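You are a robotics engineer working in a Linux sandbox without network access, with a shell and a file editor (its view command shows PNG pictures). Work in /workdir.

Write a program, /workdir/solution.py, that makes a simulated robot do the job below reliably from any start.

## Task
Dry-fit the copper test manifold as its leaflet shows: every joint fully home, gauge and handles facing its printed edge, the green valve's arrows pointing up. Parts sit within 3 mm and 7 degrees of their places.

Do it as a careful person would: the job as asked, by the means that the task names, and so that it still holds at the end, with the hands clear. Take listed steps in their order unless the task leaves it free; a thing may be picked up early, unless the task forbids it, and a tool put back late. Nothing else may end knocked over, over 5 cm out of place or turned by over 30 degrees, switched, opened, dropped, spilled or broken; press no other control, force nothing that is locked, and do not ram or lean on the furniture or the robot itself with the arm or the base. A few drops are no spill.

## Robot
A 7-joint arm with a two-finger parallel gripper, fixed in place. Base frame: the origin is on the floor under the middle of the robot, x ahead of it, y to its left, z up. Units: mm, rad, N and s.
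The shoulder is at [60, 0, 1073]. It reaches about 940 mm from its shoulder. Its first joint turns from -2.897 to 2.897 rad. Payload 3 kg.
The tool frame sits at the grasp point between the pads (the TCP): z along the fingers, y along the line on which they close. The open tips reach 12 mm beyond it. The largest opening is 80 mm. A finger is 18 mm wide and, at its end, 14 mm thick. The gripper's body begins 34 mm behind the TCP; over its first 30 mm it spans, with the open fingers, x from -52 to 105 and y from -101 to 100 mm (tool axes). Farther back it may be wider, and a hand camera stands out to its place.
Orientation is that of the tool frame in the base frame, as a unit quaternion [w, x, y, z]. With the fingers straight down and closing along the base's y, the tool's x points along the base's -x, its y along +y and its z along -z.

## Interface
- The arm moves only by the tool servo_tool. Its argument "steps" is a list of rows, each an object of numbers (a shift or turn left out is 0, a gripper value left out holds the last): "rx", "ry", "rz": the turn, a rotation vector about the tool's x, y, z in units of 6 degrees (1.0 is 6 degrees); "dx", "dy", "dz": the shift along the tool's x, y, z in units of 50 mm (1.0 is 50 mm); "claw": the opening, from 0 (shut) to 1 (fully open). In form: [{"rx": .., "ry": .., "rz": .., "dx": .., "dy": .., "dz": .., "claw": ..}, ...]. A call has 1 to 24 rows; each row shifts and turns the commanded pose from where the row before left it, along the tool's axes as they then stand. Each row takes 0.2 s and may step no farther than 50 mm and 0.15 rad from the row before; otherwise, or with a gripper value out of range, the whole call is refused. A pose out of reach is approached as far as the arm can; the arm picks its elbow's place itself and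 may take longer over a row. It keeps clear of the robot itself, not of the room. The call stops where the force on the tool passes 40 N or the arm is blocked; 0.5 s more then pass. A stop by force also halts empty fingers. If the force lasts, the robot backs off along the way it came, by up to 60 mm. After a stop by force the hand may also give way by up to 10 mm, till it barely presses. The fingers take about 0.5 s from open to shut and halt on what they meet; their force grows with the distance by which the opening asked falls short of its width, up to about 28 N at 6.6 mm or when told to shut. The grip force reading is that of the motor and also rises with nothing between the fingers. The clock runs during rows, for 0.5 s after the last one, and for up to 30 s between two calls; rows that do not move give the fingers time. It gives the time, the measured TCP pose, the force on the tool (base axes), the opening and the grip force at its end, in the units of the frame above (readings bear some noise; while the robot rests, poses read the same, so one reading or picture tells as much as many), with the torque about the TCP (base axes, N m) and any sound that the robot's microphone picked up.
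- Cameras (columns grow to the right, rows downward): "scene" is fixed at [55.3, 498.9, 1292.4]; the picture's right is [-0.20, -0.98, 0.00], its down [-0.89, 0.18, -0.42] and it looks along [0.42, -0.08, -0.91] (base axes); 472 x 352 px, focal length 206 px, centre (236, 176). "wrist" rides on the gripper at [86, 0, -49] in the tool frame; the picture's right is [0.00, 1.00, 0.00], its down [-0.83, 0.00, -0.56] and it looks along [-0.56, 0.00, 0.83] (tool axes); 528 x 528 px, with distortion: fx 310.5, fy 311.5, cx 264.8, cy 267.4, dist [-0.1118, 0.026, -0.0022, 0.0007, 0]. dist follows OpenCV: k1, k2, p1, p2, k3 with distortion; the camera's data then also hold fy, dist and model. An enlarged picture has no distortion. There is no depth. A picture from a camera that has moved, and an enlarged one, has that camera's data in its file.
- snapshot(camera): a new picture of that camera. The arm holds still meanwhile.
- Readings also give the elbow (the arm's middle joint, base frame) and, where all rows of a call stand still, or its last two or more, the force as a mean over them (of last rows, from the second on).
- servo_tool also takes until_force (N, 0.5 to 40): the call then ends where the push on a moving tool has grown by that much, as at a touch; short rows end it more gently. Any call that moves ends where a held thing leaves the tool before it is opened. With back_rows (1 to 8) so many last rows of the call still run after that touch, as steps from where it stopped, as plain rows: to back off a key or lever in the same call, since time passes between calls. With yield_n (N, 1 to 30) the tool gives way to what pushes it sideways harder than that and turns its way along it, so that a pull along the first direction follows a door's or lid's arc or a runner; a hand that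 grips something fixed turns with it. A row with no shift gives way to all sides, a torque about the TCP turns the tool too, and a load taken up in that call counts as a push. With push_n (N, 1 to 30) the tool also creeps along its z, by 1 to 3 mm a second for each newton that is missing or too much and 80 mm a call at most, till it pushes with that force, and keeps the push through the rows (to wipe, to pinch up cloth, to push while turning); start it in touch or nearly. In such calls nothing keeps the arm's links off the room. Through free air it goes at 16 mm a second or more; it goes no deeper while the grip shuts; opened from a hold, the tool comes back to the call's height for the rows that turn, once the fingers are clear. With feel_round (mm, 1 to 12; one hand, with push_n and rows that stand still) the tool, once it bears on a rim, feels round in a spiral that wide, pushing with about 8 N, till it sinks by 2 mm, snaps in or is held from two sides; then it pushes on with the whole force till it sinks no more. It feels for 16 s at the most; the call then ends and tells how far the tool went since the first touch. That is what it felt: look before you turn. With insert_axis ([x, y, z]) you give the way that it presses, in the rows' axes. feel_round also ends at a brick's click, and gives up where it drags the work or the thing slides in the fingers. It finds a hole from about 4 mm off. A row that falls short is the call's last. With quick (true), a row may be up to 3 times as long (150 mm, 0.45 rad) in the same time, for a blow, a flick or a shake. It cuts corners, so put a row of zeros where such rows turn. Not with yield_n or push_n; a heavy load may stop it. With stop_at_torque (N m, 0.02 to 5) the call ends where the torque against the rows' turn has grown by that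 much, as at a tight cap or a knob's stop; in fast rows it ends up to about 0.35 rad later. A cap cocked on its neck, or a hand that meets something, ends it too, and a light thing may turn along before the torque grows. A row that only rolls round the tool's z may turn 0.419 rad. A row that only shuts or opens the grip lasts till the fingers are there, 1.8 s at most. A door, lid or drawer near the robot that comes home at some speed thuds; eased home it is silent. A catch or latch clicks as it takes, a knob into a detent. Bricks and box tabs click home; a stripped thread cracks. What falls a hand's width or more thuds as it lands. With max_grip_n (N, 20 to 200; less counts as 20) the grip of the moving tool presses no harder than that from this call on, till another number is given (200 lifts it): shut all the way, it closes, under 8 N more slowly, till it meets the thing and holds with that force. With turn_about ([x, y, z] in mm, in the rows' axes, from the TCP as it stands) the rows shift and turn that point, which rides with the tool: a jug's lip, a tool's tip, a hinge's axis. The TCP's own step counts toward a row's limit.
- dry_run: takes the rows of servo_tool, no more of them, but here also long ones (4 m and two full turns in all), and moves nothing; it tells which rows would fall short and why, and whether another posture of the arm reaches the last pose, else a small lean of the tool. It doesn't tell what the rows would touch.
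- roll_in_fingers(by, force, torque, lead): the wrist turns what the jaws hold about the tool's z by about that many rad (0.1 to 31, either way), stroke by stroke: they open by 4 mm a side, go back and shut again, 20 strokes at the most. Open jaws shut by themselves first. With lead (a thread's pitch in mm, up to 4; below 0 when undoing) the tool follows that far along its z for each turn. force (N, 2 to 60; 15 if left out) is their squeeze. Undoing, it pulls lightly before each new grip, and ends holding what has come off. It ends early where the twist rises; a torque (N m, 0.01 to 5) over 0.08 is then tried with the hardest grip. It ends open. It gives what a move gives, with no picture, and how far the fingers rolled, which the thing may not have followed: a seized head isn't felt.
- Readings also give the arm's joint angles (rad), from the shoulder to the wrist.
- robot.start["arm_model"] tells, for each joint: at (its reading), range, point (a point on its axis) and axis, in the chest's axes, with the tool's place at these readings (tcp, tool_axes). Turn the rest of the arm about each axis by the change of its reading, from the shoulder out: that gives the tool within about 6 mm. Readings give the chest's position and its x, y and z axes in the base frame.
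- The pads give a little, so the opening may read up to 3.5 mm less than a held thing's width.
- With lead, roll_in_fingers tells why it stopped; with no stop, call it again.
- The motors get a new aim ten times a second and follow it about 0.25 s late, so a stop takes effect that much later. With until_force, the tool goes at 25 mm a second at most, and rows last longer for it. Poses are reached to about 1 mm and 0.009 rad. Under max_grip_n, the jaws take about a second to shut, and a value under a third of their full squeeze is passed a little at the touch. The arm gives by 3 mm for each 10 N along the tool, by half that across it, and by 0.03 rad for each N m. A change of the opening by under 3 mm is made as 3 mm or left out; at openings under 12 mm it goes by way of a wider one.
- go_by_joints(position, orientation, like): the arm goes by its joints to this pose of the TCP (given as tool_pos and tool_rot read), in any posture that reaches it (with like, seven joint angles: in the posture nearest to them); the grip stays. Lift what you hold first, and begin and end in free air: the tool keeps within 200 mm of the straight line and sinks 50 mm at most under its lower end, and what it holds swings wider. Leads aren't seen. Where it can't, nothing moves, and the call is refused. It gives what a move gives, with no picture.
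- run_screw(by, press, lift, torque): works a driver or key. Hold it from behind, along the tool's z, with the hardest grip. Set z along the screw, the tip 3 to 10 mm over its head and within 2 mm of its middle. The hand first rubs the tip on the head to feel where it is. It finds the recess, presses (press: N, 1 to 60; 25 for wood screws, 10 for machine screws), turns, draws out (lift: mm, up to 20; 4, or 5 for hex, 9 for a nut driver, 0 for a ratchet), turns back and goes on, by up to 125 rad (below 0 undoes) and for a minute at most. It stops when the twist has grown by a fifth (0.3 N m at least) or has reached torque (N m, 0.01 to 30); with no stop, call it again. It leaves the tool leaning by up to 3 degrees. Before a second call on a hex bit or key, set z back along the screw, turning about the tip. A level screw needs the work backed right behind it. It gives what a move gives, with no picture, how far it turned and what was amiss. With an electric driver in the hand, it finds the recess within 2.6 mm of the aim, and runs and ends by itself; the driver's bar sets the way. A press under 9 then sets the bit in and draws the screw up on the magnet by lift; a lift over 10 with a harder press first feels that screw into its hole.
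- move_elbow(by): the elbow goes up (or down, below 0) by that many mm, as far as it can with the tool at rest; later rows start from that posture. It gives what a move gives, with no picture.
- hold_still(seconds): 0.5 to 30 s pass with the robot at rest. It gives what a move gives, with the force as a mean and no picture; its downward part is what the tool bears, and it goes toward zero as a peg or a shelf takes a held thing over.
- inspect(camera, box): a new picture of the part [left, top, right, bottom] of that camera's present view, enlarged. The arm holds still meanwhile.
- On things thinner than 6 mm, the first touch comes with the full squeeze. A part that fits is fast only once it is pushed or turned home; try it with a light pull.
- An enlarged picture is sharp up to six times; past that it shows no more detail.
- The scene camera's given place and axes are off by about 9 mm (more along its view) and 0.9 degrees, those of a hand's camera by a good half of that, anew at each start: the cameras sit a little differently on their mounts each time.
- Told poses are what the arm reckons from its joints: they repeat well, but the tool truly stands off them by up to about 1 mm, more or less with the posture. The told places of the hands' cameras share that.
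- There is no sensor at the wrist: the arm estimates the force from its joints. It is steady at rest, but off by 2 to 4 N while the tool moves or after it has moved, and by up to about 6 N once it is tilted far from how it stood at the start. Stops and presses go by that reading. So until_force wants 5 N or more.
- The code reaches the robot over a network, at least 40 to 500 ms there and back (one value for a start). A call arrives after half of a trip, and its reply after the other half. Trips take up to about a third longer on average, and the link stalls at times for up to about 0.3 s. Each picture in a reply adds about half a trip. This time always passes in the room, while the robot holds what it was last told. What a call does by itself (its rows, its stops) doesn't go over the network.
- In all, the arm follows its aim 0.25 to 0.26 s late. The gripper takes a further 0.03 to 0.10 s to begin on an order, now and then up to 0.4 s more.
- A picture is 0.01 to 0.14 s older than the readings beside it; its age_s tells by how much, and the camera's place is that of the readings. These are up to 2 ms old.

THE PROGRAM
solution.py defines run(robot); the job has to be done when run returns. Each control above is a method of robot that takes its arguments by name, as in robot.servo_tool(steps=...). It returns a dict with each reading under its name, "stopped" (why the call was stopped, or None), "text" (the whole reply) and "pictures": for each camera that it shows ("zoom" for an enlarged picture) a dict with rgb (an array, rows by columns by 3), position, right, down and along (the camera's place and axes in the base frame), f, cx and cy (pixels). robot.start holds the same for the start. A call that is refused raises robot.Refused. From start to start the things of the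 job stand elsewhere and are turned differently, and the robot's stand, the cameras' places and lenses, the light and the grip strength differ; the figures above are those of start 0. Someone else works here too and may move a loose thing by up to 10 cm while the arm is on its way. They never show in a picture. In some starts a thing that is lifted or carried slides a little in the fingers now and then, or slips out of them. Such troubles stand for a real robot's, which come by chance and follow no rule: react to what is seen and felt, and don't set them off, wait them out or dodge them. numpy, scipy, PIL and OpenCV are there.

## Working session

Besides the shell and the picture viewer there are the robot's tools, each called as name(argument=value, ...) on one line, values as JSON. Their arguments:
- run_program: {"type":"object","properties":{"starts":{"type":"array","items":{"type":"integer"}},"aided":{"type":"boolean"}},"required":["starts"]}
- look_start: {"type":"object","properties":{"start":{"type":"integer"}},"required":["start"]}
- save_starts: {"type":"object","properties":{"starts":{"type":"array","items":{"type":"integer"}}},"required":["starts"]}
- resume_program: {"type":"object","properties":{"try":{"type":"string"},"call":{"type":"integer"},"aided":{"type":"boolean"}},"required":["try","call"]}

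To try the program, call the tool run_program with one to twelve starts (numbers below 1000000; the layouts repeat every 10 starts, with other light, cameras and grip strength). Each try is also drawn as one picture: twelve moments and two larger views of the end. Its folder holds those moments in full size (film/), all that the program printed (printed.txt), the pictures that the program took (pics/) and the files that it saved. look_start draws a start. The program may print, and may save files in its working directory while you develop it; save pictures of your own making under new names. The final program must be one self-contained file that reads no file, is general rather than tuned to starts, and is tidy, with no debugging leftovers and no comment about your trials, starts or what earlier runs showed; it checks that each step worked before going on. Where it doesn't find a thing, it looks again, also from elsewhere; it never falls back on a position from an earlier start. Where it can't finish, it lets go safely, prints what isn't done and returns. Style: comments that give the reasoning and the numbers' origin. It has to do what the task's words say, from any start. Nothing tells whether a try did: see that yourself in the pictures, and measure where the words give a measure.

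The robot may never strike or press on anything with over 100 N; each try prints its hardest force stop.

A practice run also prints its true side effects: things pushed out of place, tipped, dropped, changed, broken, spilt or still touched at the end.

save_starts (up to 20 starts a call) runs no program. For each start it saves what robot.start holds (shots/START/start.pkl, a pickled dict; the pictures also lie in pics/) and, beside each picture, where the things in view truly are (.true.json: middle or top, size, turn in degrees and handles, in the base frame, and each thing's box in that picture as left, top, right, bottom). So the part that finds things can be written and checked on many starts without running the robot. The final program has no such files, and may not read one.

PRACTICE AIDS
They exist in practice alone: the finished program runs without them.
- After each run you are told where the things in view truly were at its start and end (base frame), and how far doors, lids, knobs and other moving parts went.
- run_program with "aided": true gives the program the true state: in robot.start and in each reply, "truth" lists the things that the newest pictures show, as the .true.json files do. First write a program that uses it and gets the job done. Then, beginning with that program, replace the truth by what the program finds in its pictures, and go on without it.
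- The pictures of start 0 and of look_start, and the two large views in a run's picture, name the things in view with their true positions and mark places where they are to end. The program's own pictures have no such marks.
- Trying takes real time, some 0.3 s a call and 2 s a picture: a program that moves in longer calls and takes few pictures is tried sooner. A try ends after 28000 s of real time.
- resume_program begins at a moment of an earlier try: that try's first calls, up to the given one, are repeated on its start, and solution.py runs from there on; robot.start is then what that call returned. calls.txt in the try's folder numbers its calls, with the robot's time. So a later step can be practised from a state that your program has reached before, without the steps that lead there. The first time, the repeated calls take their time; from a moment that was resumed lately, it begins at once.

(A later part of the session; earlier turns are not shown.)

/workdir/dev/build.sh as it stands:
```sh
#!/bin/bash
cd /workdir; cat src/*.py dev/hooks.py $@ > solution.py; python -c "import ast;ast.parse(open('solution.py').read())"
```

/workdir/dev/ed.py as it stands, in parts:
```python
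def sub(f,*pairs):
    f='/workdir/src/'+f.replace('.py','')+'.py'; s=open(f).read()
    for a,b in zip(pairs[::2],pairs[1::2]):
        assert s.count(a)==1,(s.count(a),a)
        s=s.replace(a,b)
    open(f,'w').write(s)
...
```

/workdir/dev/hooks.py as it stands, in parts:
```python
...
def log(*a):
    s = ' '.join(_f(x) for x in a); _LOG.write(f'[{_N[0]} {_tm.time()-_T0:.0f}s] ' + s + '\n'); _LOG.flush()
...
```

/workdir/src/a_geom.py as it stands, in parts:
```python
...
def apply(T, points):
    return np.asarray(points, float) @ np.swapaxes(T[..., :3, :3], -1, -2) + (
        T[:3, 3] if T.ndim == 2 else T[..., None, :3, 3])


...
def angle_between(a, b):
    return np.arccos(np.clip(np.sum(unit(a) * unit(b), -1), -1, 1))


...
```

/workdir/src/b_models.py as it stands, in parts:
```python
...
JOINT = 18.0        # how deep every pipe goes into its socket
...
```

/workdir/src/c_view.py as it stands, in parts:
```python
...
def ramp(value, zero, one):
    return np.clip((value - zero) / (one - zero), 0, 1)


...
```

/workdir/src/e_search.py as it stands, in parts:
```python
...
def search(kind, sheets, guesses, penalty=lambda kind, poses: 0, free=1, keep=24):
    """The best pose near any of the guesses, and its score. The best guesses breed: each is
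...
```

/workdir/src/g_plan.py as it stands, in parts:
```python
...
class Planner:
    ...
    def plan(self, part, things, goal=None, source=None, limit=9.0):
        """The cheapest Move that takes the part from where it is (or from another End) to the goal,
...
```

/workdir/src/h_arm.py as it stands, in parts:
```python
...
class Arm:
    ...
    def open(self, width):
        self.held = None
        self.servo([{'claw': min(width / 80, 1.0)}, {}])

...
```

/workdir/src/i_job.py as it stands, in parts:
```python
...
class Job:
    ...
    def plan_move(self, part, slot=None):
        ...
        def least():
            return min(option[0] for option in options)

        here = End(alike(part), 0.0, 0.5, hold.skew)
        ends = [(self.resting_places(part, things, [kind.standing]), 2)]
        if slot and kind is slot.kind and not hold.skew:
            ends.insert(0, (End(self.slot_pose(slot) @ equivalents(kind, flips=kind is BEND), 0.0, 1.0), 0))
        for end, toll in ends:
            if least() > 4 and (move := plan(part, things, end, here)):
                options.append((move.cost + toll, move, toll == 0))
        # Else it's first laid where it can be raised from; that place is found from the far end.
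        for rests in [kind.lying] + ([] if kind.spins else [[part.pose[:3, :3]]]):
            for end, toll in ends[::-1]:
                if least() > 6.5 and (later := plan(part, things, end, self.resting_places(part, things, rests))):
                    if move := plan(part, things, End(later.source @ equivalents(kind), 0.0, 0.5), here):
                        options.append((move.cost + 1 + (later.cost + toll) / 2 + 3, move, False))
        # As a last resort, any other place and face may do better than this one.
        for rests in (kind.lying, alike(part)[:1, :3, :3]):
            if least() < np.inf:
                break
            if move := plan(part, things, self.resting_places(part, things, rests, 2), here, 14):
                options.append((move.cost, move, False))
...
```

```bash
cd /workdir && sed -n 400,780p src/i_job.py
```

```text
        self.arm.go(shifted(goal, Z * height) @ grip, self.things(), then=goal @ grip)

    def draw_off(self, slot):
        """Draws the load most of the way off its joint. It may jam there and take the part below along.
        A side force of some 15 N, the way that the stack leans, binds the lower joints harder by
        their longer levers; a picture then has to show that they have stayed."""
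        arm, scene, home, rise = self.arm, self.scene, self.arm.tool, Z * (JOINT - 4)
        below = [scene.fitted[other] for other in slot.below]

        def came_along(part, view):
            known = self.things(part) + [arm.load]
            stayed, risen = (polish(Thing(part.kind, T), [view], known, RESTING, (1.5, 0.7)).merit
                             for T in (part.pose, shifted(part.pose, rise)))
            log('draw off', part.kind.name, stayed, risen)  # dev
            return risen > stayed + 0.08

        for lean in (2.5, 3.5, 3.5):
            start = shifted(home, -lean * scene.manifold.pose[:3, 1])
            arm.glide(np.concatenate([line(arm.tool, start), line(start, shifted(start, rise), 1.5)]))
            view = arm.picture_of(np.vstack([arm.load.skin(10), *(part.skin(10) for part in below)]), 12)
            if not any(came_along(part, view) for part in below):
                return
            arm.feel(line(arm.tool, shifted(home, -4 * Z), 2), 15)
        scene.fitted[slot] = arm.load
        self.withdraw()
        raise Mishap(f'{slot.name} does not come off alone')

    def put_down(self, goal):
        """Sets the load down on the bench, by touch."""
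        arm = self.arm
        self.carry(goal, LIFT)
        self.check_load()
        tool = goal @ inverse(arm.held.pose)
        if angle_between(tool[:3, 2], arm.tool[:3, 2]) > 0.12 and arm.held.merit > CLEARLY:
            raise Mishap(f'the {arm.held.kind.name} has swivelled in the fingers, so its place is chosen anew')
        if self.planner.slack(tool[None], hand_points(arm.loose_opening), self.things())[0] < -1.5:
            # It has slid in the fingers, so it goes down as it hangs.
            tool = shifted(arm.tool, Z * (self.scene.bench - arm.load.skin(3)[:, 2].min()))
        arm.settle(shifted(tool, Z * (10 if arm.held.merit > CLEARLY else 30)))
        arm.land(shifted(tool, -Z * 12), 5, 1.5, early=14.5)
        log('put', (arm.tool - tool)[:3, 3])  # dev
        self.scene.loose.append(arm.load)
        self.withdraw()

    def unload(self):
        """Gets the hand free after a mishap: the load goes down standing, or as it hangs, or else
        with the fingers straight down, where it may tip over as they open."""
        arm, things = self.arm, self.things()
        for rest in (arm.held.kind.standing, arm.load.pose[:3, :3], downward(0) @ arm.held.pose[:3, :3]):
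            goals, fees, *_ = self.resting_places(arm.load, things, [rest])
            # The fingertips may reach a little lower than the part does.
            goals, fees = np.concatenate([goals, shifted(goals, 5 * Z)]), np.concatenate([fees, fees + 5])
            goal = self.planner.place(arm.held, arm.loose_opening, things, goals, fees)
            if goal is not None:
                return self.put_down(goal)
        raise Mishap(f'the {arm.held.kind.name} cannot be put down')

    def joint_pose(self, slot, goal, view):
        """The goal moved onto the joint as the view shows it; a stack may lean a little."""
        if not slot.below:
            plate = polish(self.scene.manifold, [view], [self.arm.load], [1, 1, 1e-3, 1e-5, 1e-5, 1e-5], (1.5, 0.7),
                           close_to=goal[:3, 3])
            return shifted(goal, (plate.pose - self.scene.manifold.pose)[:3, 3])
        mouths = []
        for below in slot.below:
            part = self.scene.fitted[below]
            seen = polish(part, [view], self.things(part) + [self.arm.load], SWAYING, (2, 1, 0.5))
            mouths.append(apply(seen.pose, Z * (part.kind.height - JOINT / 2)))
            log('joint', (seen.centre - part.centre)[:2], seen.merit, self.scene.local(mouths[-1])[:2])  # dev
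        turn = np.eye(3)
        if len(mouths) == 2:
            turn = rot(Z * wrap(heading(mouths[1] - mouths[0]) - heading(self.scene.manifold.pose[:3, 0])))
        return pose(turn @ goal[:3, :3], np.append(np.mean(mouths, 0)[:2], goal[2, 3]))

    def line_up(self, slot, nominal):
        """Holds the load just over its joint, by sight. Gives the pose in which it's home."""
        arm = self.arm
        for _ in range(5):
            view = self.check_load(apply(nominal, [(x, 0, 0) for x in slot.joints]))
            if arm.held.merit < CLEARLY:
                raise Mishap(f'the {slot.kind.name} cannot be made out in the fingers')
            goal = self.joint_pose(slot, nominal, view)
            tool = goal @ inverse(arm.held.pose)
            if self.planner.slack(tool[None], hand_points(arm.loose_opening), self.things())[0] < -2.5:
                raise Mishap(f'the {slot.kind.name} has slid too far in the fingers')
            if angle_between(arm.load.pose[:3, 2], goal[:3, 2]) > 0.2:
                self.carry(nominal, LIFT)       # so wide a turn of the hand needs a planned way
                continue
            hover = shifted(tool, Z * (JOINT + HOVER))
            off = np.abs(hover - arm.tool)[:3].dot([30, 30, 30, 1]).max()
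            arm.settle(hover)
            if off < 5:
                return goal
        raise Mishap(f'the {slot.kind.name} keeps moving in the fingers')

    def push_home(self, goal):
        """Lowers the load into its joint by touch. Gives how far it stays above the goal."""
        arm = self.arm

        def proud():
            return arm.load.pose[2, 3] - goal[2, 3]

        def press(within):
            if 0.8 < proud() < within:
                arm.feel(line(arm.tool, shifted(arm.tool, -Z * (proud() + 7)), 1), 16)
                log('push', proud(), arm.now['force'], (arm.load.pose - goal)[:2, 3])  # dev

        arm.feel(line(arm.tool, shifted(arm.tool, -Z * (proud() + 9)), 2), 7)
        log('touch', proud(), arm.now['force'])  # dev
        press(JOINT - 6)
        if proud() > 5:
            arm.servo([{}, {}], push_n=12, feel_round=5, insert_axis=(-Z @ arm.tool[:3, :3]).tolist())
            log('round', proud(), (arm.load.pose - goal)[:2, 3], arm.now['stopped'])  # dev
            press(JOINT - 4)
        return proud()

    def lean_of(self, slot, part):
        """How far a fitted part's axis, at half its height, lies beside its place."""
        middle = Z * part.kind.height / 2
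        return (apply(part.pose, middle) - apply(self.slot_pose(slot), middle)) * (X + Y)

    def set_upright(self, slot):
        """Each joint has a degree of play, and a stack may stay as it's left. So the load is let go
        right over its socket, or rather a little behind: the handles pull toward the printed edge."""
        if slot.below:
            self.arm.shift(np.clip(0.7 * self.scene.manifold.pose[:3, 1] - self.lean_of(slot, self.arm.load), -4, 4))

    def insert(self, slot, nominal):
        """Carries the load over its joint, lines it up and pushes it home."""
        arm = self.arm
        self.carry(nominal, LIFT)
        for highest in (5, 5, JOINT / 2):
            goal = self.line_up(slot, nominal)
            arm.shift(-Z * (HOVER - 4))
            # Well in, it's safe to let go; whether it's fully home is then seen from the side. It may sit
            # higher in the hand than the picture told, but if it meets nothing, it has missed the joint.
            if -7 < self.push_home(goal) < highest:
                self.set_upright(slot)
                self.scene.fitted[slot] = Thing(slot.kind, goal)
                return self.withdraw()
            arm.shift(Z * max(goal[2, 3] + JOINT + HOVER - arm.load.pose[2, 3], 1))
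        self.scene.sound -= set(slot.below)
        raise Mishap(f'{slot.name} would not go home')

    # ---- checking

    def measure(self, slot, least=0.4):
        """Looks at a fitted part from the side, where its height shows; at least this share of its
        edges and colours must be there. Gives how far it stands above its place, how far it's
        turned, and the views."""
        scene, part = self.scene, self.scene.fitted[slot]
        views = self.tour(part.centre, 2, (230, 320), (25, 40), part.kind.shape.reach + 25, part)
        seen = on_joint(part, views, self.things(part))
        _, right = scene.shows(seen, views, instead_of=part)
        fault = inverse(self.slot_pose(slot)) @ seen.pose
        turn = 0.0 if part.kind.spins or part.kind is BEND else heading(fault[:3, 0])
        log('verify', slot.name, fault[:3, 3], np.degrees(fault[:2, 2]), np.degrees(turn), seen.merit, right, tr(seen), tr(Thing(seen.kind, self.slot_pose(slot))))  # dev
        if min(seen.merit, right) < least:
            scene.forget(part)
            self.search_near(part.centre)
            raise Mishap(f'{slot.name} is not in its joint')
        scene.fitted[slot] = seen
        if part.kind is CHECK and arrow_vote(seen, views, self.things(seen)) < 0:
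            scene.forget(seen)
            scene.loose.append(seen)
            raise Mishap("the check valve's arrows point down")
        return fault[2, 3], turn, views

    def reseat(self, slot, move, high, turn, views):
        """Takes hold of a fitted part where it is, turns it back, pushes it down and sets it upright."""
        arm, part = self.arm, move.part
        self.grasp(move, views)
        try:
            axis = pose(p=part.centre * Z + part.pose[:3, 3] * (X + Y))
            turns = pose(rot(np.outer(np.linspace(0, -turn, int(abs(turn) / 0.03) + 2), Z)))
            path = axis @ turns @ inverse(axis) @ arm.tool
            slack = self.planner.slack(path, hand_points(arm.loose_opening), self.things())
            free = np.logical_and.accumulate(slack > -1)
            if free.sum() > 1:
                arm.feel(path[free], 12)
            arm.feel(line(arm.tool, shifted(arm.tool, -Z * (high + 7)), 1), 20 if high > 1 else 7)
            self.set_upright(slot)
        finally:
            self.scene.fitted[slot] = arm.load
            self.withdraw()

    def make_sure(self, slot):
        """Checks a fitted part, and puts it right where it is if the hand can. A long twist would
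        drag the parts below along, so such a part is fitted anew."""
        for tries_left in (2, 1, 0):
            high, turn, views = self.measure(slot)
            part, fault = self.scene.fitted[slot], max(high / 3, abs(turn) / np.radians(7))
            # The fault is a share of what the task allows; half of that is worth a correction. So is a lean
            # at the top of a stack, but for the handwheel's, whose weight takes up all play at once.
            leans = part.kind in (GAUGE, SILENCER) and np.linalg.norm(self.lean_of(slot, part)) > 2
            worth_it = abs(turn) < 0.35 and (fault >= 0.5 or (leans and self.reseated[slot] < 2))
            if not (worth_it and tries_left and (move := self.planner.plan(part, self.things(part)))):
                break
            self.reseated[slot] += 1
            self.reseat(slot, move, high, turn, views)
        if fault > 0.9:
            self.take_down(slot)
            raise Mishap(f'{slot.name} is out of place and has to be fitted anew')
        self.scene.sound.add(slot)

    def take_down(self, slot):
        """One step toward emptying a slot: what stands on its part or hems it in comes off first."""
        while above := [other for other in self.scene.fitted if slot in other.below]:
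            slot = above[0]
        part = self.scene.fitted[slot]
        self.set_aside(self.blocker(part, lambda things: self.planner.take(part, things, 6)) or part)

    # ---- the steps

    def handle(self, move, views, slot=None):
        """Picks a part up and puts it into a slot, or else on the bench."""
        log('move', bool(slot), move.cost, move.width, move.skew, inverse(move.grip)[:3, 3].round(), 'lean', [round(np.degrees(angle_between((T @ move.grip)[:3, 2], -Z))) for T in (move.source, move.goal)])  # dev
        self.pick_up(move, views)
        if slot:
            self.insert(slot, move.goal)
        else:
            self.put_down(move.goal)

    def look_over(self, part):
        """A close look at a loose or fitted part that is to be taken away. Gives it afresh, and the views."""
        scene = self.scene
        slot = scene.slot_of(part)
        log('aside', part.kind.name, slot and slot.name)  # dev
        if not slot:
            return self.examine(part)
        *_, views = self.measure(slot)
        scene.sound -= set(slot.below)
        return scene.fitted[slot], views

    def set_aside(self, part):
        """Takes a part out of the way, also one that is already fitted."""
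        part, views = self.look_over(part)
        move, _ = self.plan_move(part)
        if move is None:
            raise Mishap(f'the hand cannot get at the {part.kind.name}')
        self.handle(move, views)

    def push(self, part, way, riser):
        """Pushes a part with the fingertips, or borrows a riser for that."""
        if riser is None:
            self.nudge(part, way)
            return self.arm.open(80)
        riser, views = self.look_over(riser)
        slot, move = self.scene.slot_of(riser), self.planner.plan(riser, self.things(riser))
        if move is None:
            raise Mishap(f'the hand cannot get at the {riser.kind.name}')
        self.pick_up(move, views)
        self.check_load()
        self.nudge(part, way)
        self.check_load()
        if slot:
            self.insert(slot, pose(rot(Z * heading(move.source[:3, 0])), self.slot_pose(slot)[:3, 3]))
        else:
            self.unload()

    def free(self, part):
        """One step toward getting at a part: another is taken away, or else it's pushed."""
        planner, hindered = self.planner, []
        other = self.blocker(part, lambda things: planner.take(part, things, 6))
        for riser, stick in [] if other else self.pushers(part):
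            for way in self.pushes(part, stick)[:6]:
                if planner.plan_push(part, way, self.things(part, riser), stick) is not None:
                    return self.push(part, way, riser)
                hindered.append((way, riser, stick))
        for way, riser, stick in hindered:
            other = other or self.blocker(
                part, lambda things: planner.plan_push(part, way, [t for t in things if t is not riser], stick))
        if other is None:
            self.stalls += 1
            planner.refused.clear()     # what failed before gets another chance
            raise Mishap(f'the hand cannot get at the {part.kind.name}')
        self.set_aside(other)

    def take_stock(self, slot):
        """Seeks missing parts at once, since the stacks may later hem them in. One that slipped over
        its joint may have dropped into it, so the slot itself is looked at first."""
        scene = self.scene

        def none_at_hand():
            return scene.missing()[slot.kind] == scene.wanted(slot.kind)

        self.unfound &= scene.missing()
        if slot.kind in scene.missing() - self.unfound or none_at_hand():
            scene.fitted[slot] = Thing(slot.kind, self.slot_pose(slot))
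            try:
                return self.measure(slot, 0.6)
            except Mishap:
                scene.fitted.pop(slot, None)
        if scene.missing() - self.unfound or none_at_hand():
            self.search_all()
        if none_at_hand():
            raise Lost(f'no {slot.kind.name} can be found')

    def advance(self, slot):
        """One move of one part toward filling the slot."""
        self.take_stock(slot)
        if slot in self.scene.fitted:
            return
        # A part that is being freed comes first, or else what was taken off for it would be put back.
        # If nothing helps there, the slot's own part has its turn; it may then serve as a stick.
        part = self.choose(slot.kind)
        if self.stalls < 2:
            part = self.trapped if self.trapped in self.scene.loose else self.in_the_way(part) or part
        part, views = self.examine(part)
        move, direct = self.plan_move(part, slot)
        self.trapped = None if move else part
        if move is None:
            return self.free(part)
        self.handle(move, views, slot if direct else None)
        if direct:
            self.stalls = 0

    def step(self, slot):
        """One step toward having a slot filled and checked."""
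        arm = self.arm
        try:
            if arm.held:
                self.unload()
            elif slot in self.scene.fitted:
                self.make_sure(slot)
            else:
                self.advance(slot)
        except Dropped:
            where = arm.load.centre
            arm.open(80)
            self.search_near(where)
            raise

    def build(self):
        """Always works at the first slot that isn't filled and checked. Later work may turn a handle
        or lift a joint, so it ends with an inspection in which nothing has to be touched. The top
        parts' heights tell of all the joints below them."""
        if not any(attempt(self.get_bearings) for _ in range(3)):
            raise Lost('the bench could not be surveyed')
        telling = {s for s in SLOTS if not s.kind.spins or all(s not in other.below for other in SLOTS)}
        steps = Counter()
        while True:
            self.touched = False
            while slot := next((slot for slot in SLOTS if slot not in self.scene.sound), None):
                log('=====', slot.name, self.arm.now['t'])  # dev
                steps[slot] += 1
                if steps[slot] > 25:
                    raise Lost(f'{slot.name} could not be fitted')
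                attempt(self.step, slot)
            if not self.touched:
                return
            log('===== inspection', self.arm.now['t'])  # dev
            self.scene.sound -= telling

    def stand_clear(self):
        """Leaves the hand empty, high over the bench."""
        arm = self.arm
        if arm.held and not attempt(self.unload):
            # Straight down, till something bears the load.
            attempt(arm.feel, line(arm.tool, shifted(arm.tool, Z * (self.scene.bench - arm.tool[2, 3])), 2), 6)
            attempt(self.withdraw)
        attempt(arm.rise, self.things())


def run(robot):
    job = Job(robot)
    try:
        job.build()
    except Lost as trouble:
        print(f'Stopped, since {trouble}.')
    job.stand_clear()
    undone = [slot.name for slot in SLOTS if not job.scene or slot not in job.scene.sound]
    print('Not done: ' + ', '.join(undone) + '.' if undone else 'The manifold is dry-fitted and checked.')
    finish(job)  # dev
```

```bash
cd /workdir/dev && cat k5.py | head -40; cat ed.py; export OMP_NUM_THREADS=1 OPENBLAS_NUM_THREADS=1; python k5.py 2>&1 | tail -40
```

```text
import re,glob,sys,numpy as np,collections
rows=[]
for f in sorted(glob.glob('/workdir/runs/0[34]*/log.txt')):
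    if int(f.split('/')[3][:3])<33: continue
    slot=None; J=[]; lean=0
    for l in open(f):
        if '=====' in l: slot=re.sub(r' [\d.]+$','',l.split('===== ')[1].strip()); J=[]
        if '] move True' in l: lean=int(re.search(r'lean \((\d+) (\d+)',l).group(2))
        if '] load ' in l: J=[]
        m=re.search(r'joint \[(.*?)\] ([\d.]+) \[(.*?)\]',l)
        if m: J.append((np.array(m.group(1).split(),float),float(m.group(2)),np.array(m.group(3).split(),float)))
        m=re.search(r'\] touch (-?[\d.]+)',l)
        if m: rows.append((f.split('/')[3],slot,lean,J,float(m.group(1))))
by=collections.defaultdict(list)
for r in rows: by[r[1]].append(r)
for s,R in by.items():
    J=[j for r in R for j in r[3]]
    print(f'{s:42s} n={len(R):3d} rim={sum(r[4]>5 for r in R):2d}', (f'shift med {np.median([np.linalg.norm(j[0]) for j in J]):.1f} max {np.max([np.linalg.norm(j[0]) for j in J]):.1f} merit p10 {np.percentile([j[1] for j in J],10):.2f}') if J else '')
for r in rows:
    if r[3] and (r[4]>5 or max(np.linalg.norm(j[0]) for j in r[3])>2.2): print(r[0],r[1][4:],r[2],[(round(float(np.linalg.norm(j[0])),1),j[1]) for j in r[3]],r[4])
def sub(f,*pairs):
    f='/workdir/src/'+f.replace('.py','')+'.py'; s=open(f).read()
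    for a,b in zip(pairs[::2],pairs[1::2]):
        assert s.count(a)==1,(s.count(a),a)
        s=s.replace(a,b)
    open(f,'w').write(s)
def between(f,a,b,new):
    f='/workdir/src/'+f.replace('.py','')+'.py'; s=open(f).read(); assert s.count(a)==1,(s.count(a),a); i=s.index(a); j=s.index(b,i+1) if b else len(s)
    open(f,'w').write(s[:i]+new+s[j:])
the gauge over socket 1                    n= 30 rim= 1 shift med 0.4 max 1.0 merit p10 0.73
the return bend over socket 3 and 4        n= 29 rim= 0 shift med 0.3 max 2.2 merit p10 0.00
the short riser over socket 1              n= 56 rim=10 shift med 0.3 max 0.8 merit p10 0.70
the short riser over socket 5              n= 56 rim= 5 shift med 0.4 max 1.0 merit p10 0.67
the medium riser over socket 2             n= 27 rim= 4 
the medium riser over socket 3             n= 28 rim= 9 
the long riser over socket 4               n= 32 rim= 3 
the ball cock over socket 1                n= 28 rim= 3 shift med 0.5 max 1.3 merit p10 0.76
the ball cock over socket 5                n= 28 rim= 0 shift med 0.3 max 1.2 merit p10 0.81
the wheel valve over socket 2              n= 30 rim= 1 shift med 0.7 max 1.5 merit p10 0.79
the check valve over socket 3              n= 30 rim= 0 shift med 0.6 max 1.5 merit p10 0.80
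the hose tail over socket 2                n= 37 rim= 8 shift med 0.5 max 4.5 merit p10 0.51
the short riser over socket 3              n= 36 rim= 3 shift med 0.5 max 2.1 merit p10 0.83
the silencer over socket 5                 n= 27 rim= 1 shift med 0.5 max 1.2 merit p10 0.81
033_start94 gauge over socket 1 49 [(0.9, 0.82)] 18.69
034_start103 ball cock over socket 1 11 [(0.4, 0.88)] 10.2
034_start103 hose tail over socket 2 68 [(0.8, 0.94)] 14.9
034_start103 hose tail over socket 2 68 [(0.2, 0.97)] 10.35
035_start113 ball cock over socket 1 11 [(0.4, 0.87)] 18.61
035_start113 hose tail over socket 2 68 [(1.4, 0.38)] 18.84
035_start113 hose tail over socket 2 68 [(0.2, 0.28)] 24.66
035_start113 hose tail over socket 2 68 [(0.9, 0.27)] 21.63
035_start113 wheel valve over socket 2 0 [(0.6, 0.22)] 26.02
035_start117 silencer over socket 5 11 [(0.2, 0.85)] 12.58
037_start127 short riser over socket 3 45 [(2.1, 0.85)] 17.39
037_start127 short riser over socket 3 45 [(1.5, 0.83)] 17.31
037_start127 short riser over socket 3 45 [(1.8, 0.84)] 17.37
039_start126 return bend over socket 3 and 4 11 [(2.2, 0.66), (0.0, 0.0)] -0.3
040_start133 ball cock over socket 1 11 [(1.3, 0.83)] 17.84
040_start133 hose tail over socket 2 56 [(4.5, 0.52)] 20.2
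040_start133 hose tail over socket 2 56 [(4.1, 0.51)] 19.75
040_start133 hose tail over socket 2 56 [(3.1, 0.5)] 20.22
```

```bash
cd /workdir && grep -h "MISHAP" runs/04[0-3]_*/log.txt runs/03[5-9]_*/log.txt | sed -e 's/^\[[^]]*\] *//' | sort | uniq -c | sort -rn | head -30; echo; for r in runs/04[0-3]_* runs/03[5-9]_*; do echo -n "$r: "; tail -n 1 $r/calls.txt | cut -c1-60; done
```

```text
     46 MISHAP the hand cannot get at the short riser 
     23 MISHAP the ball cock over socket 1 stays out of place 
     13 MISHAP the short riser has been moved 
      4 MISHAP the short riser slipped out of the fingers 
      4 MISHAP the short riser is not where it was seen 
      4 MISHAP the return bend slipped out of the fingers 
      3 MISHAP the ball cock over socket 1 is out of place and has to be fitted anew 
      2 MISHAP the long riser slipped out of the fingers 
      2 MISHAP the hose tail over socket 2 would not go home 
      2 MISHAP the hose tail has swivelled in the fingers, so its place is chosen anew 
      2 MISHAP the check valve slipped out of the fingers 
      1 MISHAP the wheel valve over socket 2 is not in its joint 
      1 MISHAP the silencer slipped out of the fingers 
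      1 MISHAP the short riser over socket 3 would not go home 
      1 MISHAP the short riser over socket 3 does not come off alone 
      1 MISHAP the short riser over socket 1 is not in its joint 
      1 MISHAP the short riser has swivelled in the fingers, so its place is chosen anew 
      1 MISHAP the robot refused a move (it found no way there; nothing moved) 
      1 MISHAP the medium riser slipped out of the fingers 
      1 MISHAP the medium riser is not where it was seen 
      1 MISHAP the long riser is not where it was seen 
      1 MISHAP the hose tail slipped out of the fingers 
      1 MISHAP the hose tail is not where it was seen 
      1 MISHAP the fingers did not close on the check valve as planned 
      1 MISHAP the check valve over socket 3 does not come off alone 
      1 MISHAP the check valve is not where it was seen 
      1 MISHAP the check valve has been moved 
      1 MISHAP the ball cock has been moved 

runs/040_start130: 647 1181.6 s servo_tool
runs/040_start131: 753 1567.7 s servo_tool
runs/040_start132: 662 1188.4 s servo_tool
runs/040_start133: 786 1697.2 s servo_tool
runs/040_start134: 597 1205.7 s servo_tool
runs/041_start131: 644 1373.0 s servo_tool
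runs/042_start131: 1356 2807.0 s servo_tool
runs/043_start135: 616 1270.0 s servo_tool
runs/043_start136: 561 1034.4 s servo_tool
runs/043_start137: 703 1293.7 s servo_tool
runs/043_start138: 641 1240.0 s servo_tool
runs/043_start139: 651 1291.0 s servo_tool
runs/035_start110: 619 1220.4 s servo_tool
runs/035_start112: 614 1151.5 s servo_tool
runs/035_start113: 735 1668.2 s servo_tool
runs/035_start115: 1340 2517.5 s servo_tool
runs/035_start117: 598 1189.6 s servo_tool
runs/035_start118: 650 1324.4 s servo_tool
runs/036_start115: 676 1226.2 s servo_tool
runs/037_start120: 687 1214.3 s servo_tool
runs/037_start121: 55 117.0 s snapshot
runs/037_start124: 605 1270.7 s servo_tool
runs/037_start126: 988 1966.4 s servo_tool
runs/037_start127: 727 1526.9 s servo_tool
runs/037_start129: 658 1280.6 s servo_tool
runs/038_start126: 915 1834.6 s servo_tool
runs/039_start126: 1646 3233.4 s servo_tool
```

```bash
cd /workdir && cp -r src dev/bak/src_043 && cd dev && cat > e1.py <<'EOF'
from ed import *
sub('i_job',
"""            if least() > 4 and (move := plan(part, things, end, here)):
                options.append((move.cost + toll, move, toll == 0))
""",
"""            if least() > 4 and (move := plan(part, things, end, here)):
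                # A leaning hand's camera is too low to see well how far off a joint is, so a lying
                # part is rather stood up first.
                low = ramp(angle_between((move.goal @ move.grip)[:3, 2], -Z), 0.5, 0.8) if part.lies else 0
                options.append((move.cost + (toll or 3 * low), move, toll == 0))
""",
"""            mouths.append(apply(seen.pose, Z * (part.kind.height - JOINT / 2)))
""",
"""            before, now = (apply(T, Z * (part.kind.height - JOINT / 2)) for T in (part.pose, seen.pose))
            mouths.append(before + np.clip(now - before, -1.6, 1.6))    # more than that is the picture's error
""")
EOF
python e1.py && cd .. && bash dev/build.sh && grep -n "def ramp" -A4 src/a_geom.py && grep -n "lies" src/*.py | head && sed -n 1,200p dev/cover.py | head -70
```

```text
(no output)
```

```bash
cd /workdir && ls -la solution.py; cat dev/build.sh; grep -n "ramp" src/a_geom.py; grep -n "\.lies\|def lies" src/*.py | head -20; grep -n "low = ramp" solution.py; sed -n 1,60p dev/cover.py
```

```text
-rw-r--r-- 1 agent agent 153673 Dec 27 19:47 solution.py
#!/bin/bash
cd /workdir; cat src/*.py dev/hooks.py $@ > solution.py; python -c "import ast;ast.parse(open('solution.py').read())"
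src/b_models.py:71:    def lies(self):
src/i_job.py:175:        fees += 3 * ramp(gap(places, [t for t in scene.loose if t.lies and t in things], 220), 220, 120)
src/i_job.py:218:                low = ramp(angle_between((move.goal @ move.grip)[:3, 2], -Z), 0.5, 0.8) if part.lies else 0
src/i_job.py:261:            if part is chosen or (away > (220 if part.lies else 120) and not far):
src/i_job.py:266:            if later == 5 and part.lies and self.access(part, self.things(*self.scene.loose) + ghosts) == 5:
src/i_job.py:309:            if riser.kind is kind and riser not in taken and not riser.lies:
2226:                low = ramp(angle_between((move.goal @ move.grip)[:3, 2], -Z), 0.5, 0.8) if part.lies else 0
# kinematic mock: random placements of one part, with the assembly built up to its slot
import sys; sys.path.insert(0,'/workdir/dev')
import dlib
from dlib import *
cv2.setNumThreads(1); import os; ALL=os.environ.get("ALL")
dlib.log=lambda *a:None; dlib.trace=lambda *a:None; dlib.polish=lambda thing,*a,**k:Thing(thing.kind,thing.pose,1.0); Scene.shows=lambda *a,**k:(0,0)
class Mock:
    class Refused(Exception): pass
    def __init__(s,start): s.start=start; s.ch=Chain(start); s.q=np.array(start['joint angles']); s.T=s.ch.forward(s.q[None])[0][0]; s.w=80.; s.width=0; s.n=0
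    def reply(s,text=''):
        x,y,z,w=Rotation.from_matrix(s.T[:3,:3]).as_quat(); s.n+=1
        return {'tool_pos':s.T[:3,3].copy(),'tool_rot':[w,x,y,z],'grip_width':s.w,'joint angles':s.q,'stopped':None,'text':text,'force':[0,0,0],'t':0}
    def servo_tool(s,steps,**k):
        for r in steps:
            if 'claw' in r: s.w=max(r['claw']*80,s.width*(r['claw']==0))
            T=s.T@pose(rot(np.radians(6)*np.array([r.get(a,0) for a in('rx','ry','rz')])),50*np.array([r.get(a,0) for a in('dx','dy','dz')]))
            q,left=s.ch.solve(s.q[None],T[None],8)
            if left[0]>3: return s.reply('out of reach')
            s.q,s.T=q[-1],T
        return s.reply()
    def go_by_joints(s,position,orientation,like):
        w,x,y,z=orientation; s.T=pose(Rotation.from_quat([x,y,z,w]).as_matrix(),position); s.q=np.array(like); return s.reply()
class MJ(Job):
    def examine(s,part):
        s.tour(part.centre,2,(240,320),(38,52,70),70,part); return part,[]
    def measure(s,slot): return 0,0,[]
    def check_load(s,*a): pass
    def take_stock(s,*a): pass
    def draw_off(s,*a): pass
    def handle(s,mv,views,slot=None):
        s.story.append(('F' if slot else 'a')+mv.part.kind.name[:4]+f'{mv.cost:.1f}/{mv.width:.0f}/'+(f's{mv.skew}/' if mv.skew else '')+'-'.join(str(round(np.degrees(angle_between((T @ mv.grip)[:3, 2], -Z)))) for T in (mv.source, mv.goal)))
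        s.rb.width=mv.width; Job.handle(s,mv,views,slot)
    def pick_up(s,mv,views): s.rb.width=mv.width; Job.pick_up(s,mv,views)
    def nudge(s,part,way):
        s.rb.width*=bool(s.arm.held); c=part.centre; Job.nudge(s,part,way); s.story.append('NS'[bool(s.arm.held)]+str((s.scene.local(part.centre)-s.scene.local(c)).round()[:2]))
    def insert(s,slot,nominal):
        s.carry(nominal,LIFT); s.arm.settle(nominal@inverse(s.arm.held.pose)); s.scene.fitted[slot]=Thing(slot.kind,nominal); s.withdraw()
    def put_down(s,goal):
        s.carry(goal,LIFT); s.arm.settle(goal@inverse(s.arm.held.pose)); s.scene.loose.append(s.arm.load); s.withdraw()
def rest_for(kind,mode,rng):
    if mode=='stand': return kind.standing
    if mode=='upside': return rot(X*np.pi)
    if kind is WHEEL: return [rot(X*0.17)@rot(Y*np.pi/2),rot(X*np.pi/2)][int(rng.random()<0.2)]
    if kind is COCK: return [rot(X*-0.25)@rot(Y*np.pi/2),rot(X*np.pi/2)][int(rng.random()<0.2)]
    if kind is GAUGE: return rot(X*np.pi/2*rng.choice([-1,1]))
    if kind is TAIL: return rot(X*np.radians(84))
    if kind is SILENCER: return rot(X*np.radians(99))
    return rot(X*(np.pi/2+0.05*(kind is BEND)))
def setup(seed,kind,mode):
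    rng=np.random.default_rng(seed); s=10+seed%10
    rb=Mock(pickle.load(open(f'/workdir/shots/{s}/start.pkl','rb'))); job=MJ(rb); job.rb=rb; arm=job.arm; arm.picture=lambda *a:None
    Mp,f,l,pl=pickle.load(open(f'/workdir/dev/scene{s}.pkl','rb')); sc=job.scene=Scene(Thing(MANIFOLD,Mp))
    x,y=np.meshgrid(np.arange(-600,421,10),np.arange(-215,260,10)); sc.places=apply(Mp,np.dstack([x,y,0*x]).reshape(-1,3))
    sc.furniture=[Thing(KINDS[n],T) for n,T in f]; job.planner.bench=sc.bench; arm.ceiling=sc.bench+340
    slots=[x for x in SLOTS if x.kind is kind]; slot=slots[rng.integers(len(slots))]
    R=rot(Z*rng.uniform(-np.pi,np.pi))@rest_for(kind,mode,rng)@rot(Z*0.13*kind.spins)
    leaf=[t for t in sc.furniture if t.kind is LEAFLET][0]
    while True:
        p=apply(Mp,(rng.uniform(-260,260),rng.uniform(-130,130),0) if mode=='near' else (rng.uniform(-470,460),rng.uniform(-245,130),0)); T=pose(R,p-R@kind.shape.centre)
        T[2,3]+=sc.bench-apply(T,kind.shape.skin(3))[:,2].min(); part=Thing(kind,T)
```

```bash
cd /workdir/dev && sed -n 60,100p cover.py; export OMP_NUM_THREADS=1 OPENBLAS_NUM_THREADS=1; (timeout 500 python cover.py 300 308 TAIL:lie GAUGE:lie 2>&1 | cut -c1-200 > /tmp/c1.txt &  timeout 500 python cover.py 300 308 SHORT:lie BEND:lie 2>&1 | cut -c1-200 > /tmp/c2.txt; wait); cat /tmp/c1.txt /tmp/c2.txt
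```

```text
        T[2,3]+=sc.bench-apply(T,kind.shape.skin(3))[:,2].min(); part=Thing(kind,T)
        if gap(part.skin(3),sc.things()).min()>1.5 and apply(inverse(leaf.pose),p)[1]<0: break
    if mode=='near' and kind in (SHORT,MEDIUM,LONG,CHECK):   # it rolls, and swings along what it meets
        side=rng.choice([-1,1])
        for _ in range(int(rng.uniform(0,100))):
            d=side*unit(np.cross(Z,part.pose[:3,2])); C=pose(p=part.centre)
            for turn in (0,1,-1):
                q=Thing(kind,shifted(C@pose(rot(Z*turn*2.2/kind.height))@inverse(C)@part.pose,d))
                if gap(q.skin(3),sc.things()).min()>0.2: part=q; break
    sc.loose=[part]; arm.now=rb.reply(); arm.shift(Z*60)
    job.story=[sc.local(part.centre).round()[:2].astype(int).tolist(),round(np.degrees(heading((inverse(Mp)@part.pose)[:3,2])))%180]
    for x in SLOTS[:SLOTS.index(slot)]:
        if mode not in ("near","late") and len(sc.fitted)==0 and job.in_the_way(None) is part:
            job.story.append('early'); job.set_aside(part)
        sc.fitted[x]=Thing(x.kind,Mp@x.pose); sc.sound.add(x)
    return job,slot
def trial(seed,kind,mode):
    try: job,slot=setup(seed,kind,mode)
    except Mishap as e: return False,['early !'+str(e)]
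    sc=job.scene; fails=0
    for k in range(30):
        s=next(s for s in SLOTS if s not in sc.fitted)
        try:
            if job.arm.held: job.unload()
            else: job.advance(s)
        except (Mishap,Lost) as e:
            job.story.append('!'+str(e)[:22]); fails+=1+('cannot' in str(e))
            if fails>3: break
        if slot in sc.fitted: job.stand_clear(); return True,job.story
    return False,job.story
if __name__=='__main__':
    n0,n1=map(int,sys.argv[1:3])
    for spec in sys.argv[3:]:
        name,mode=spec.split(':'); kind=[k for k in PARTS if name in k.name][0]; t=time.time(); ok=0; moves=0
        for seed in range(n0,n1):
            good,story=trial(seed,kind,mode); ok+=good; m=sum(isinstance(x,str) and x[0] in 'Fa' for x in story); moves+=m
            if ALL or not good or m>2 or any(isinstance(x,str) and x[0] in '!N' for x in story): print('  ',seed,good,*story[:12],len(story),flush=True)
        print(spec,ok,'of',n1-n0,'moves',moves,round(time.time()-t),'s',flush=True)
Traceback (most recent call last):
  File "/workdir/dev/cover.py", line 93, in <module>
    name,mode=spec.split(':'); kind=[k for k in PARTS if name in k.name][0]; t=time.time(); ok=0; moves=0
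                                    ~~~~~~~~~~~~~~~~~~~~~~~~~~~~~~~~~~~~^^^
IndexError: list index out of range
Traceback (most recent call last):
  File "/workdir/dev/cover.py", line 93, in <module>
    name,mode=spec.split(':'); kind=[k for k in PARTS if name in k.name][0]; t=time.time(); ok=0; moves=0
                                    ~~~~~~~~~~~~~~~~~~~~~~~~~~~~~~~~~~~~^^^
IndexError: list index out of range
```

```bash
cd /workdir/dev && export OMP_NUM_THREADS=1 OPENBLAS_NUM_THREADS=1 ALL=1; (timeout 550 python cover.py 300 308 tail:lie gauge:lie 2>&1 | cut -c1-200 > /tmp/c1.txt &  timeout 550 python cover.py 300 308 short:lie bend:lie 2>&1 | cut -c1-200 > /tmp/c2.txt; wait); cat /tmp/c1.txt /tmp/c2.txt
```

```text
   300 True [51, -103] 16 ahose3.3/11/23-11 ahose3.9/11/22-68 Fhose0.6/22/0-0 5
   301 True [212, -208] 99 ahose1.4/22/6-0 ahose4.3/11/22-68 Fhose0.6/22/0-0 5
   302 True [187, 129] 93 early ahose1.7/22/6-0 ahose2.1/22/11-11 ahose4.3/11/23-68 Fhose0.7/22/11-11 7
   303 False early !the hand cannot get at the hose tail 1
   304 True [113, -166] 157 ahose4.1/11/50-34 Fhose0.6/22/11-11 4
   305 True [173, -78] 32 ahose2.7/22/s0.35/17-11 ahose4.0/11/23-68 Fhose0.6/22/0-0 5
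   306 True [-190, -189] 156 ahose4.2/11/5-79 Fhose0.5/22/0-0 4
   307 False early !the hand cannot get at the hose tail 1
tail:lie 6 of 8 moves 17 65 s
   300 True [-117, -151] 16 agaug1.2/50/0-0 agaug3.4/50/45-45 Fgaug0.1/22/11-11 5
   301 True [-378, -230] 99 agaug3.8/50/11-79 Fgaug0.4/50/0-0 4
   302 True [458, -36] 93 agaug1.5/50/0-0 agaug3.8/50/11-79 Fgaug0.3/22/11-11 5
   303 True [-151, -166] 77 agaug1.0/50/0-0 agaug3.7/50/22-69 Fgaug0.0/22/0-0 5
   304 True [-325, -243] 157 agaug3.1/50/22-69 Fgaug0.4/22/11-11 4
   305 True [118, -133] 32 agaug1.2/50/0-0 agaug3.2/50/23-67 Fgaug0.1/22/0-0 5
   306 True [442, -238] 156 agaug3.1/50/23-69 Fgaug0.1/22/0-0 4
   307 True [141, 94] 48 early agaug1.5/50/11-11 agaug1.0/50/0-0 agaug3.2/50/11-79 Fgaug0.4/50/0-0 7
gauge:lie 8 of 8 moves 22 61 s
   300 True [-117, -151] 157 ashor4.1/16/22-68 Fshor0.0/16/0-0 4
   301 True [-147, 103] 27 early ashor4.4/50/26-4 ashor4.0/16/22-68 Fshor0.0/16/0-0 6
   302 True [458, -36] 74 ashor4.6/16/22-68 Fshor0.2/16/11-11 4
   303 False early !the hand cannot get at the short riser 1
   304 True [-325, -243] 99 ashor4.1/16/23-68 Fshor0.1/16/0-0 4
   305 True [118, -133] 24 ashor4.3/16/23-68 Fshor0.1/16/0-0 4
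   306 True [432, 73] 63 ashor4.8/16/11-79 Fshor0.1/16/0-0 4
   307 True [141, 94] 62 early ashor2.1/16/11-11 ashor3.8/50/4-4 ashor4.5/16/22-68 !the arm fell short of  Fshor4.3/16/45-45 8
short:lie 7 of 8 moves 17 60 s
   300 True [51, -103] 16 N[-19. -17.] N[-45. -40.] Fretu6.9/20/48-45 5
   301 False [212, -208] 99 aretu2.6/20/8-8 aretu2.4/20/3-3 aretu2.4/20/3-3 aretu2.4/20/3-3 aretu2.4/20/3-3 aretu2.4/20/3-3 aretu2.4/20/3-3 aretu2.4/20/3-3 aretu2.4/20/3-3 aretu2.4/20/3-3 32
   302 True [187, 129] 93 early aretu2.3/20/8-8 Fretu5.8/20/48-45 5
   303 True [27, -152] 77 aretu2.4/20/3-3 Fretu5.3/20/48-45 4
   304 True [113, -166] 157 Fretu7.2/20/48-45 3
   305 True [41, -216] 32 Fretu7.0/20/48-45 3
```

```bash
cd /workdir && cat > dev/k6.py <<'EOF'
import re,glob
for f in sorted(glob.glob('/workdir/runs/0[234]*/log.txt')):
    if int(f.split('/')[3][:3])<26: continue
    L=open(f).read().split('\n'); slot=''
    for i,l in enumerate(L):
        if '=====' in l: slot=l.split('===== ')[1][:30]
        m=re.search(r'\] move (True|False) .*lean \((\d+) (\d+)',l)
        if m and int(m.group(3))>30:
            nxt=[]
            for k in L[i+1:i+80]:
                if 'MISHAP' in k: nxt.append('!'+k.split('MISHAP')[1][:50])
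                if '] touch' in k: nxt.append('t'+k.split()[3][:4])
                if '] put' in k: nxt.append('put'+k.split('put')[1][:22])
                mm=re.search(r'\] move (True|False) .*lean \((\d+) (\d+)',k)
                if mm: nxt.append(f'-> {mm.group(1)} {mm.group(2)}-{mm.group(3)}'); break
                if '] verify' in k: nxt.append('V'); break
            print(f.split('/')[3],slot[4:22],m.group(1),m.group(2),m.group(3),*nxt)
EOF
python dev/k6.py
```

```text
026_start67 wheel valve over s False 45 45 put [-0.48  0.54  0.67] -> True 3-0
028_start73 short riser over s True 0 90 t-0.6 V
028_start73 hose tail over soc True 30 56 t0.68 V
028_start73 short riser over s True 34 34 t-1.9 V
028_start77 long riser over so True 34 34 t2.27 V
028_start77 ball cock over soc False 34 34 put [ 0.36 -0.04 -0.3 ] -> True 11-11
028_start78 check valve over s False 23 68 put [ 0.36 -0.31 -1.33] -> True 11-11
028_start78 short riser over s True 45 45 t-0.2 V
028_start80 silencer over sock True 8 90 ! the fingers did not close on the silencer as plan -> True 7-90
028_start80 silencer over sock True 7 90 t0.42 V
028_start81 ball cock over soc True 45 45 t-0.1 V
028_start81 short riser over s True 11 79 t-1.3 V
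032_start94 wheel valve over s False 26 68 put [-0.43 -0.32  0.34] -> True 11-11
033_start94 gauge over socket  True 45 49 t18.6 t0.32 V
034_start101 ball cock over soc True 45 45 t-0.8 V
034_start101 short riser over s True 11 79 t-0.1 V
034_start103 hose tail over soc True 18 68 t-2.8 t14.9 t10.3 V
034_start104 wheel valve over s False 26 68 put [0.02 0.67 0.14] -> True 12-11
034_start105 short riser over s True 45 45 ! the fingers did not close on the short riser as p -> False 23-68
034_start105 short riser over s False 23 68 put [-0.18 -0.13  0.06] -> True 0-0
035_start110 silencer over sock True 19 79 t0.17 V
035_start113 hose tail over soc True 16 68 t18.8 t24.6 t21.6 ! the hose tail over socket 2 would not go home  put [ 0.25  0.36 -8.04] V
035_start113 short riser over s True 34 34 ! the short riser has been moved  -> True 34-34
035_start113 short riser over s True 34 34 t-0.4 V
035_start115 short riser over s True 45 45 t0.56 V
035_start117 long riser over so True 34 34 t1.52 V
035_start117 ball cock over soc False 34 34 put [-0.41  0.82  0.51] -> True 11-11
035_start118 check valve over s False 22 68 put [ 0.22 -0.66 -0.84] -> True 11-11
035_start118 short riser over s True 45 45 t-0.3 V
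036_start115 return bend over s True 48 45 t0.57 V
037_start120 short riser over s True 45 45 ! the short riser has been moved  -> True 45-45
037_start120 short riser over s True 45 45 t0.41 V
037_start120 silencer over sock True 8 90 t0.31 V
037_start124 wheel valve over s True 46 45 t0.05 V
037_start126 medium riser over  False 11 79 put [0.24 0.15 1.25] -> True 11-11
037_start126 short riser over s True 34 56 t0.13 V
037_start126 short riser over s True 45 45 t-0.1 V
037_start127 medium riser over  True 34 34 t-1.2 V
037_start127 long riser over so True 34 34 t-1.3 V
037_start127 ball cock over soc False 34 34 ! the short riser has swivelled in the fingers, so  put [-0.12 -0.03 -5.06] -> True 11-11
037_start127 short riser over s True 45 45 t17.3 t17.3 t17.3 ! the short riser over socket 3 would not go home  put [ 0.38 -0.27 -6.81] V
037_start127 short riser over s False 22 68 put [-0.65  0.02 -1.02] -> True 0-0
039_start126 hose tail over soc False 17 68 put [0.16 0.44 2.43] -> True 0-0
039_start126 short riser over s True 45 45 t-0.0 V
040_start130 wheel valve over s False 57 34 put [ 0.25 -0.72 -0.38] -> True 3-0
040_start130 silencer over sock True 9 90 t-0.7 V
040_start131 ball cock over soc True 34 56 t-0.1 V
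040_start131 short riser over s True 11 79 ! the short riser slipped out of the fingers  V
040_start133 hose tail over soc True 30 56 t20.2 t19.7 t20.2 ! the hose tail over socket 2 would not go home  ! the hose tail has swivelled in the fingers, so it put [0.06 0.94 0.44] V
040_start133 short riser over s True 34 34 t-0.0 V
040_start133 silencer over sock True 41 56 t0.39 V
040_start134 wheel valve over s True 47 45 t0.13 V
042_start131 short riser over s True 0 90 t-0.1 V
043_start135 short riser over s True 45 45 t0.09 V
043_start137 long riser over so True 34 34 t-0.9 V
043_start137 ball cock over soc False 34 34 ! the short riser has been moved  -> False 34-34
043_start137 ball cock over soc False 34 34 ! the short riser has been moved  -> False 33-34
043_start137 ball cock over soc False 33 34 ! the short riser has been moved  -> False 34-34
043_start137 ball cock over soc False 34 34 ! the short riser has been moved  -> False 34-34
043_start137 ball cock over soc False 34 34 ! the short riser has been moved  -> False 34-34
043_start137 ball cock over soc False 34 34 ! the short riser has been moved  -> False 34-34
043_start137 ball cock over soc False 34 34 ! the short riser has been moved  -> False 34-34
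043_start137 ball cock over soc False 34 34 ! the short riser has been moved  -> False 34-34
043_start137 ball cock over soc False 34 34 ! the short riser has been moved  -> False 33-34
043_start137 ball cock over soc False 33 34 ! the short riser has been moved  -> False 33-34
043_start137 ball cock over soc False 33 34 put [ 0.59  0.54 -0.1 ] -> True 11-11
043_start138 check valve over s False 23 68 ! the fingers did not close on the check valve as p ! the check valve is not where it was seen  -> False 0-0
043_start138 check valve over s True 45 45 t0.22 V
043_start138 short riser over s True 45 45 t-0.2 V
```

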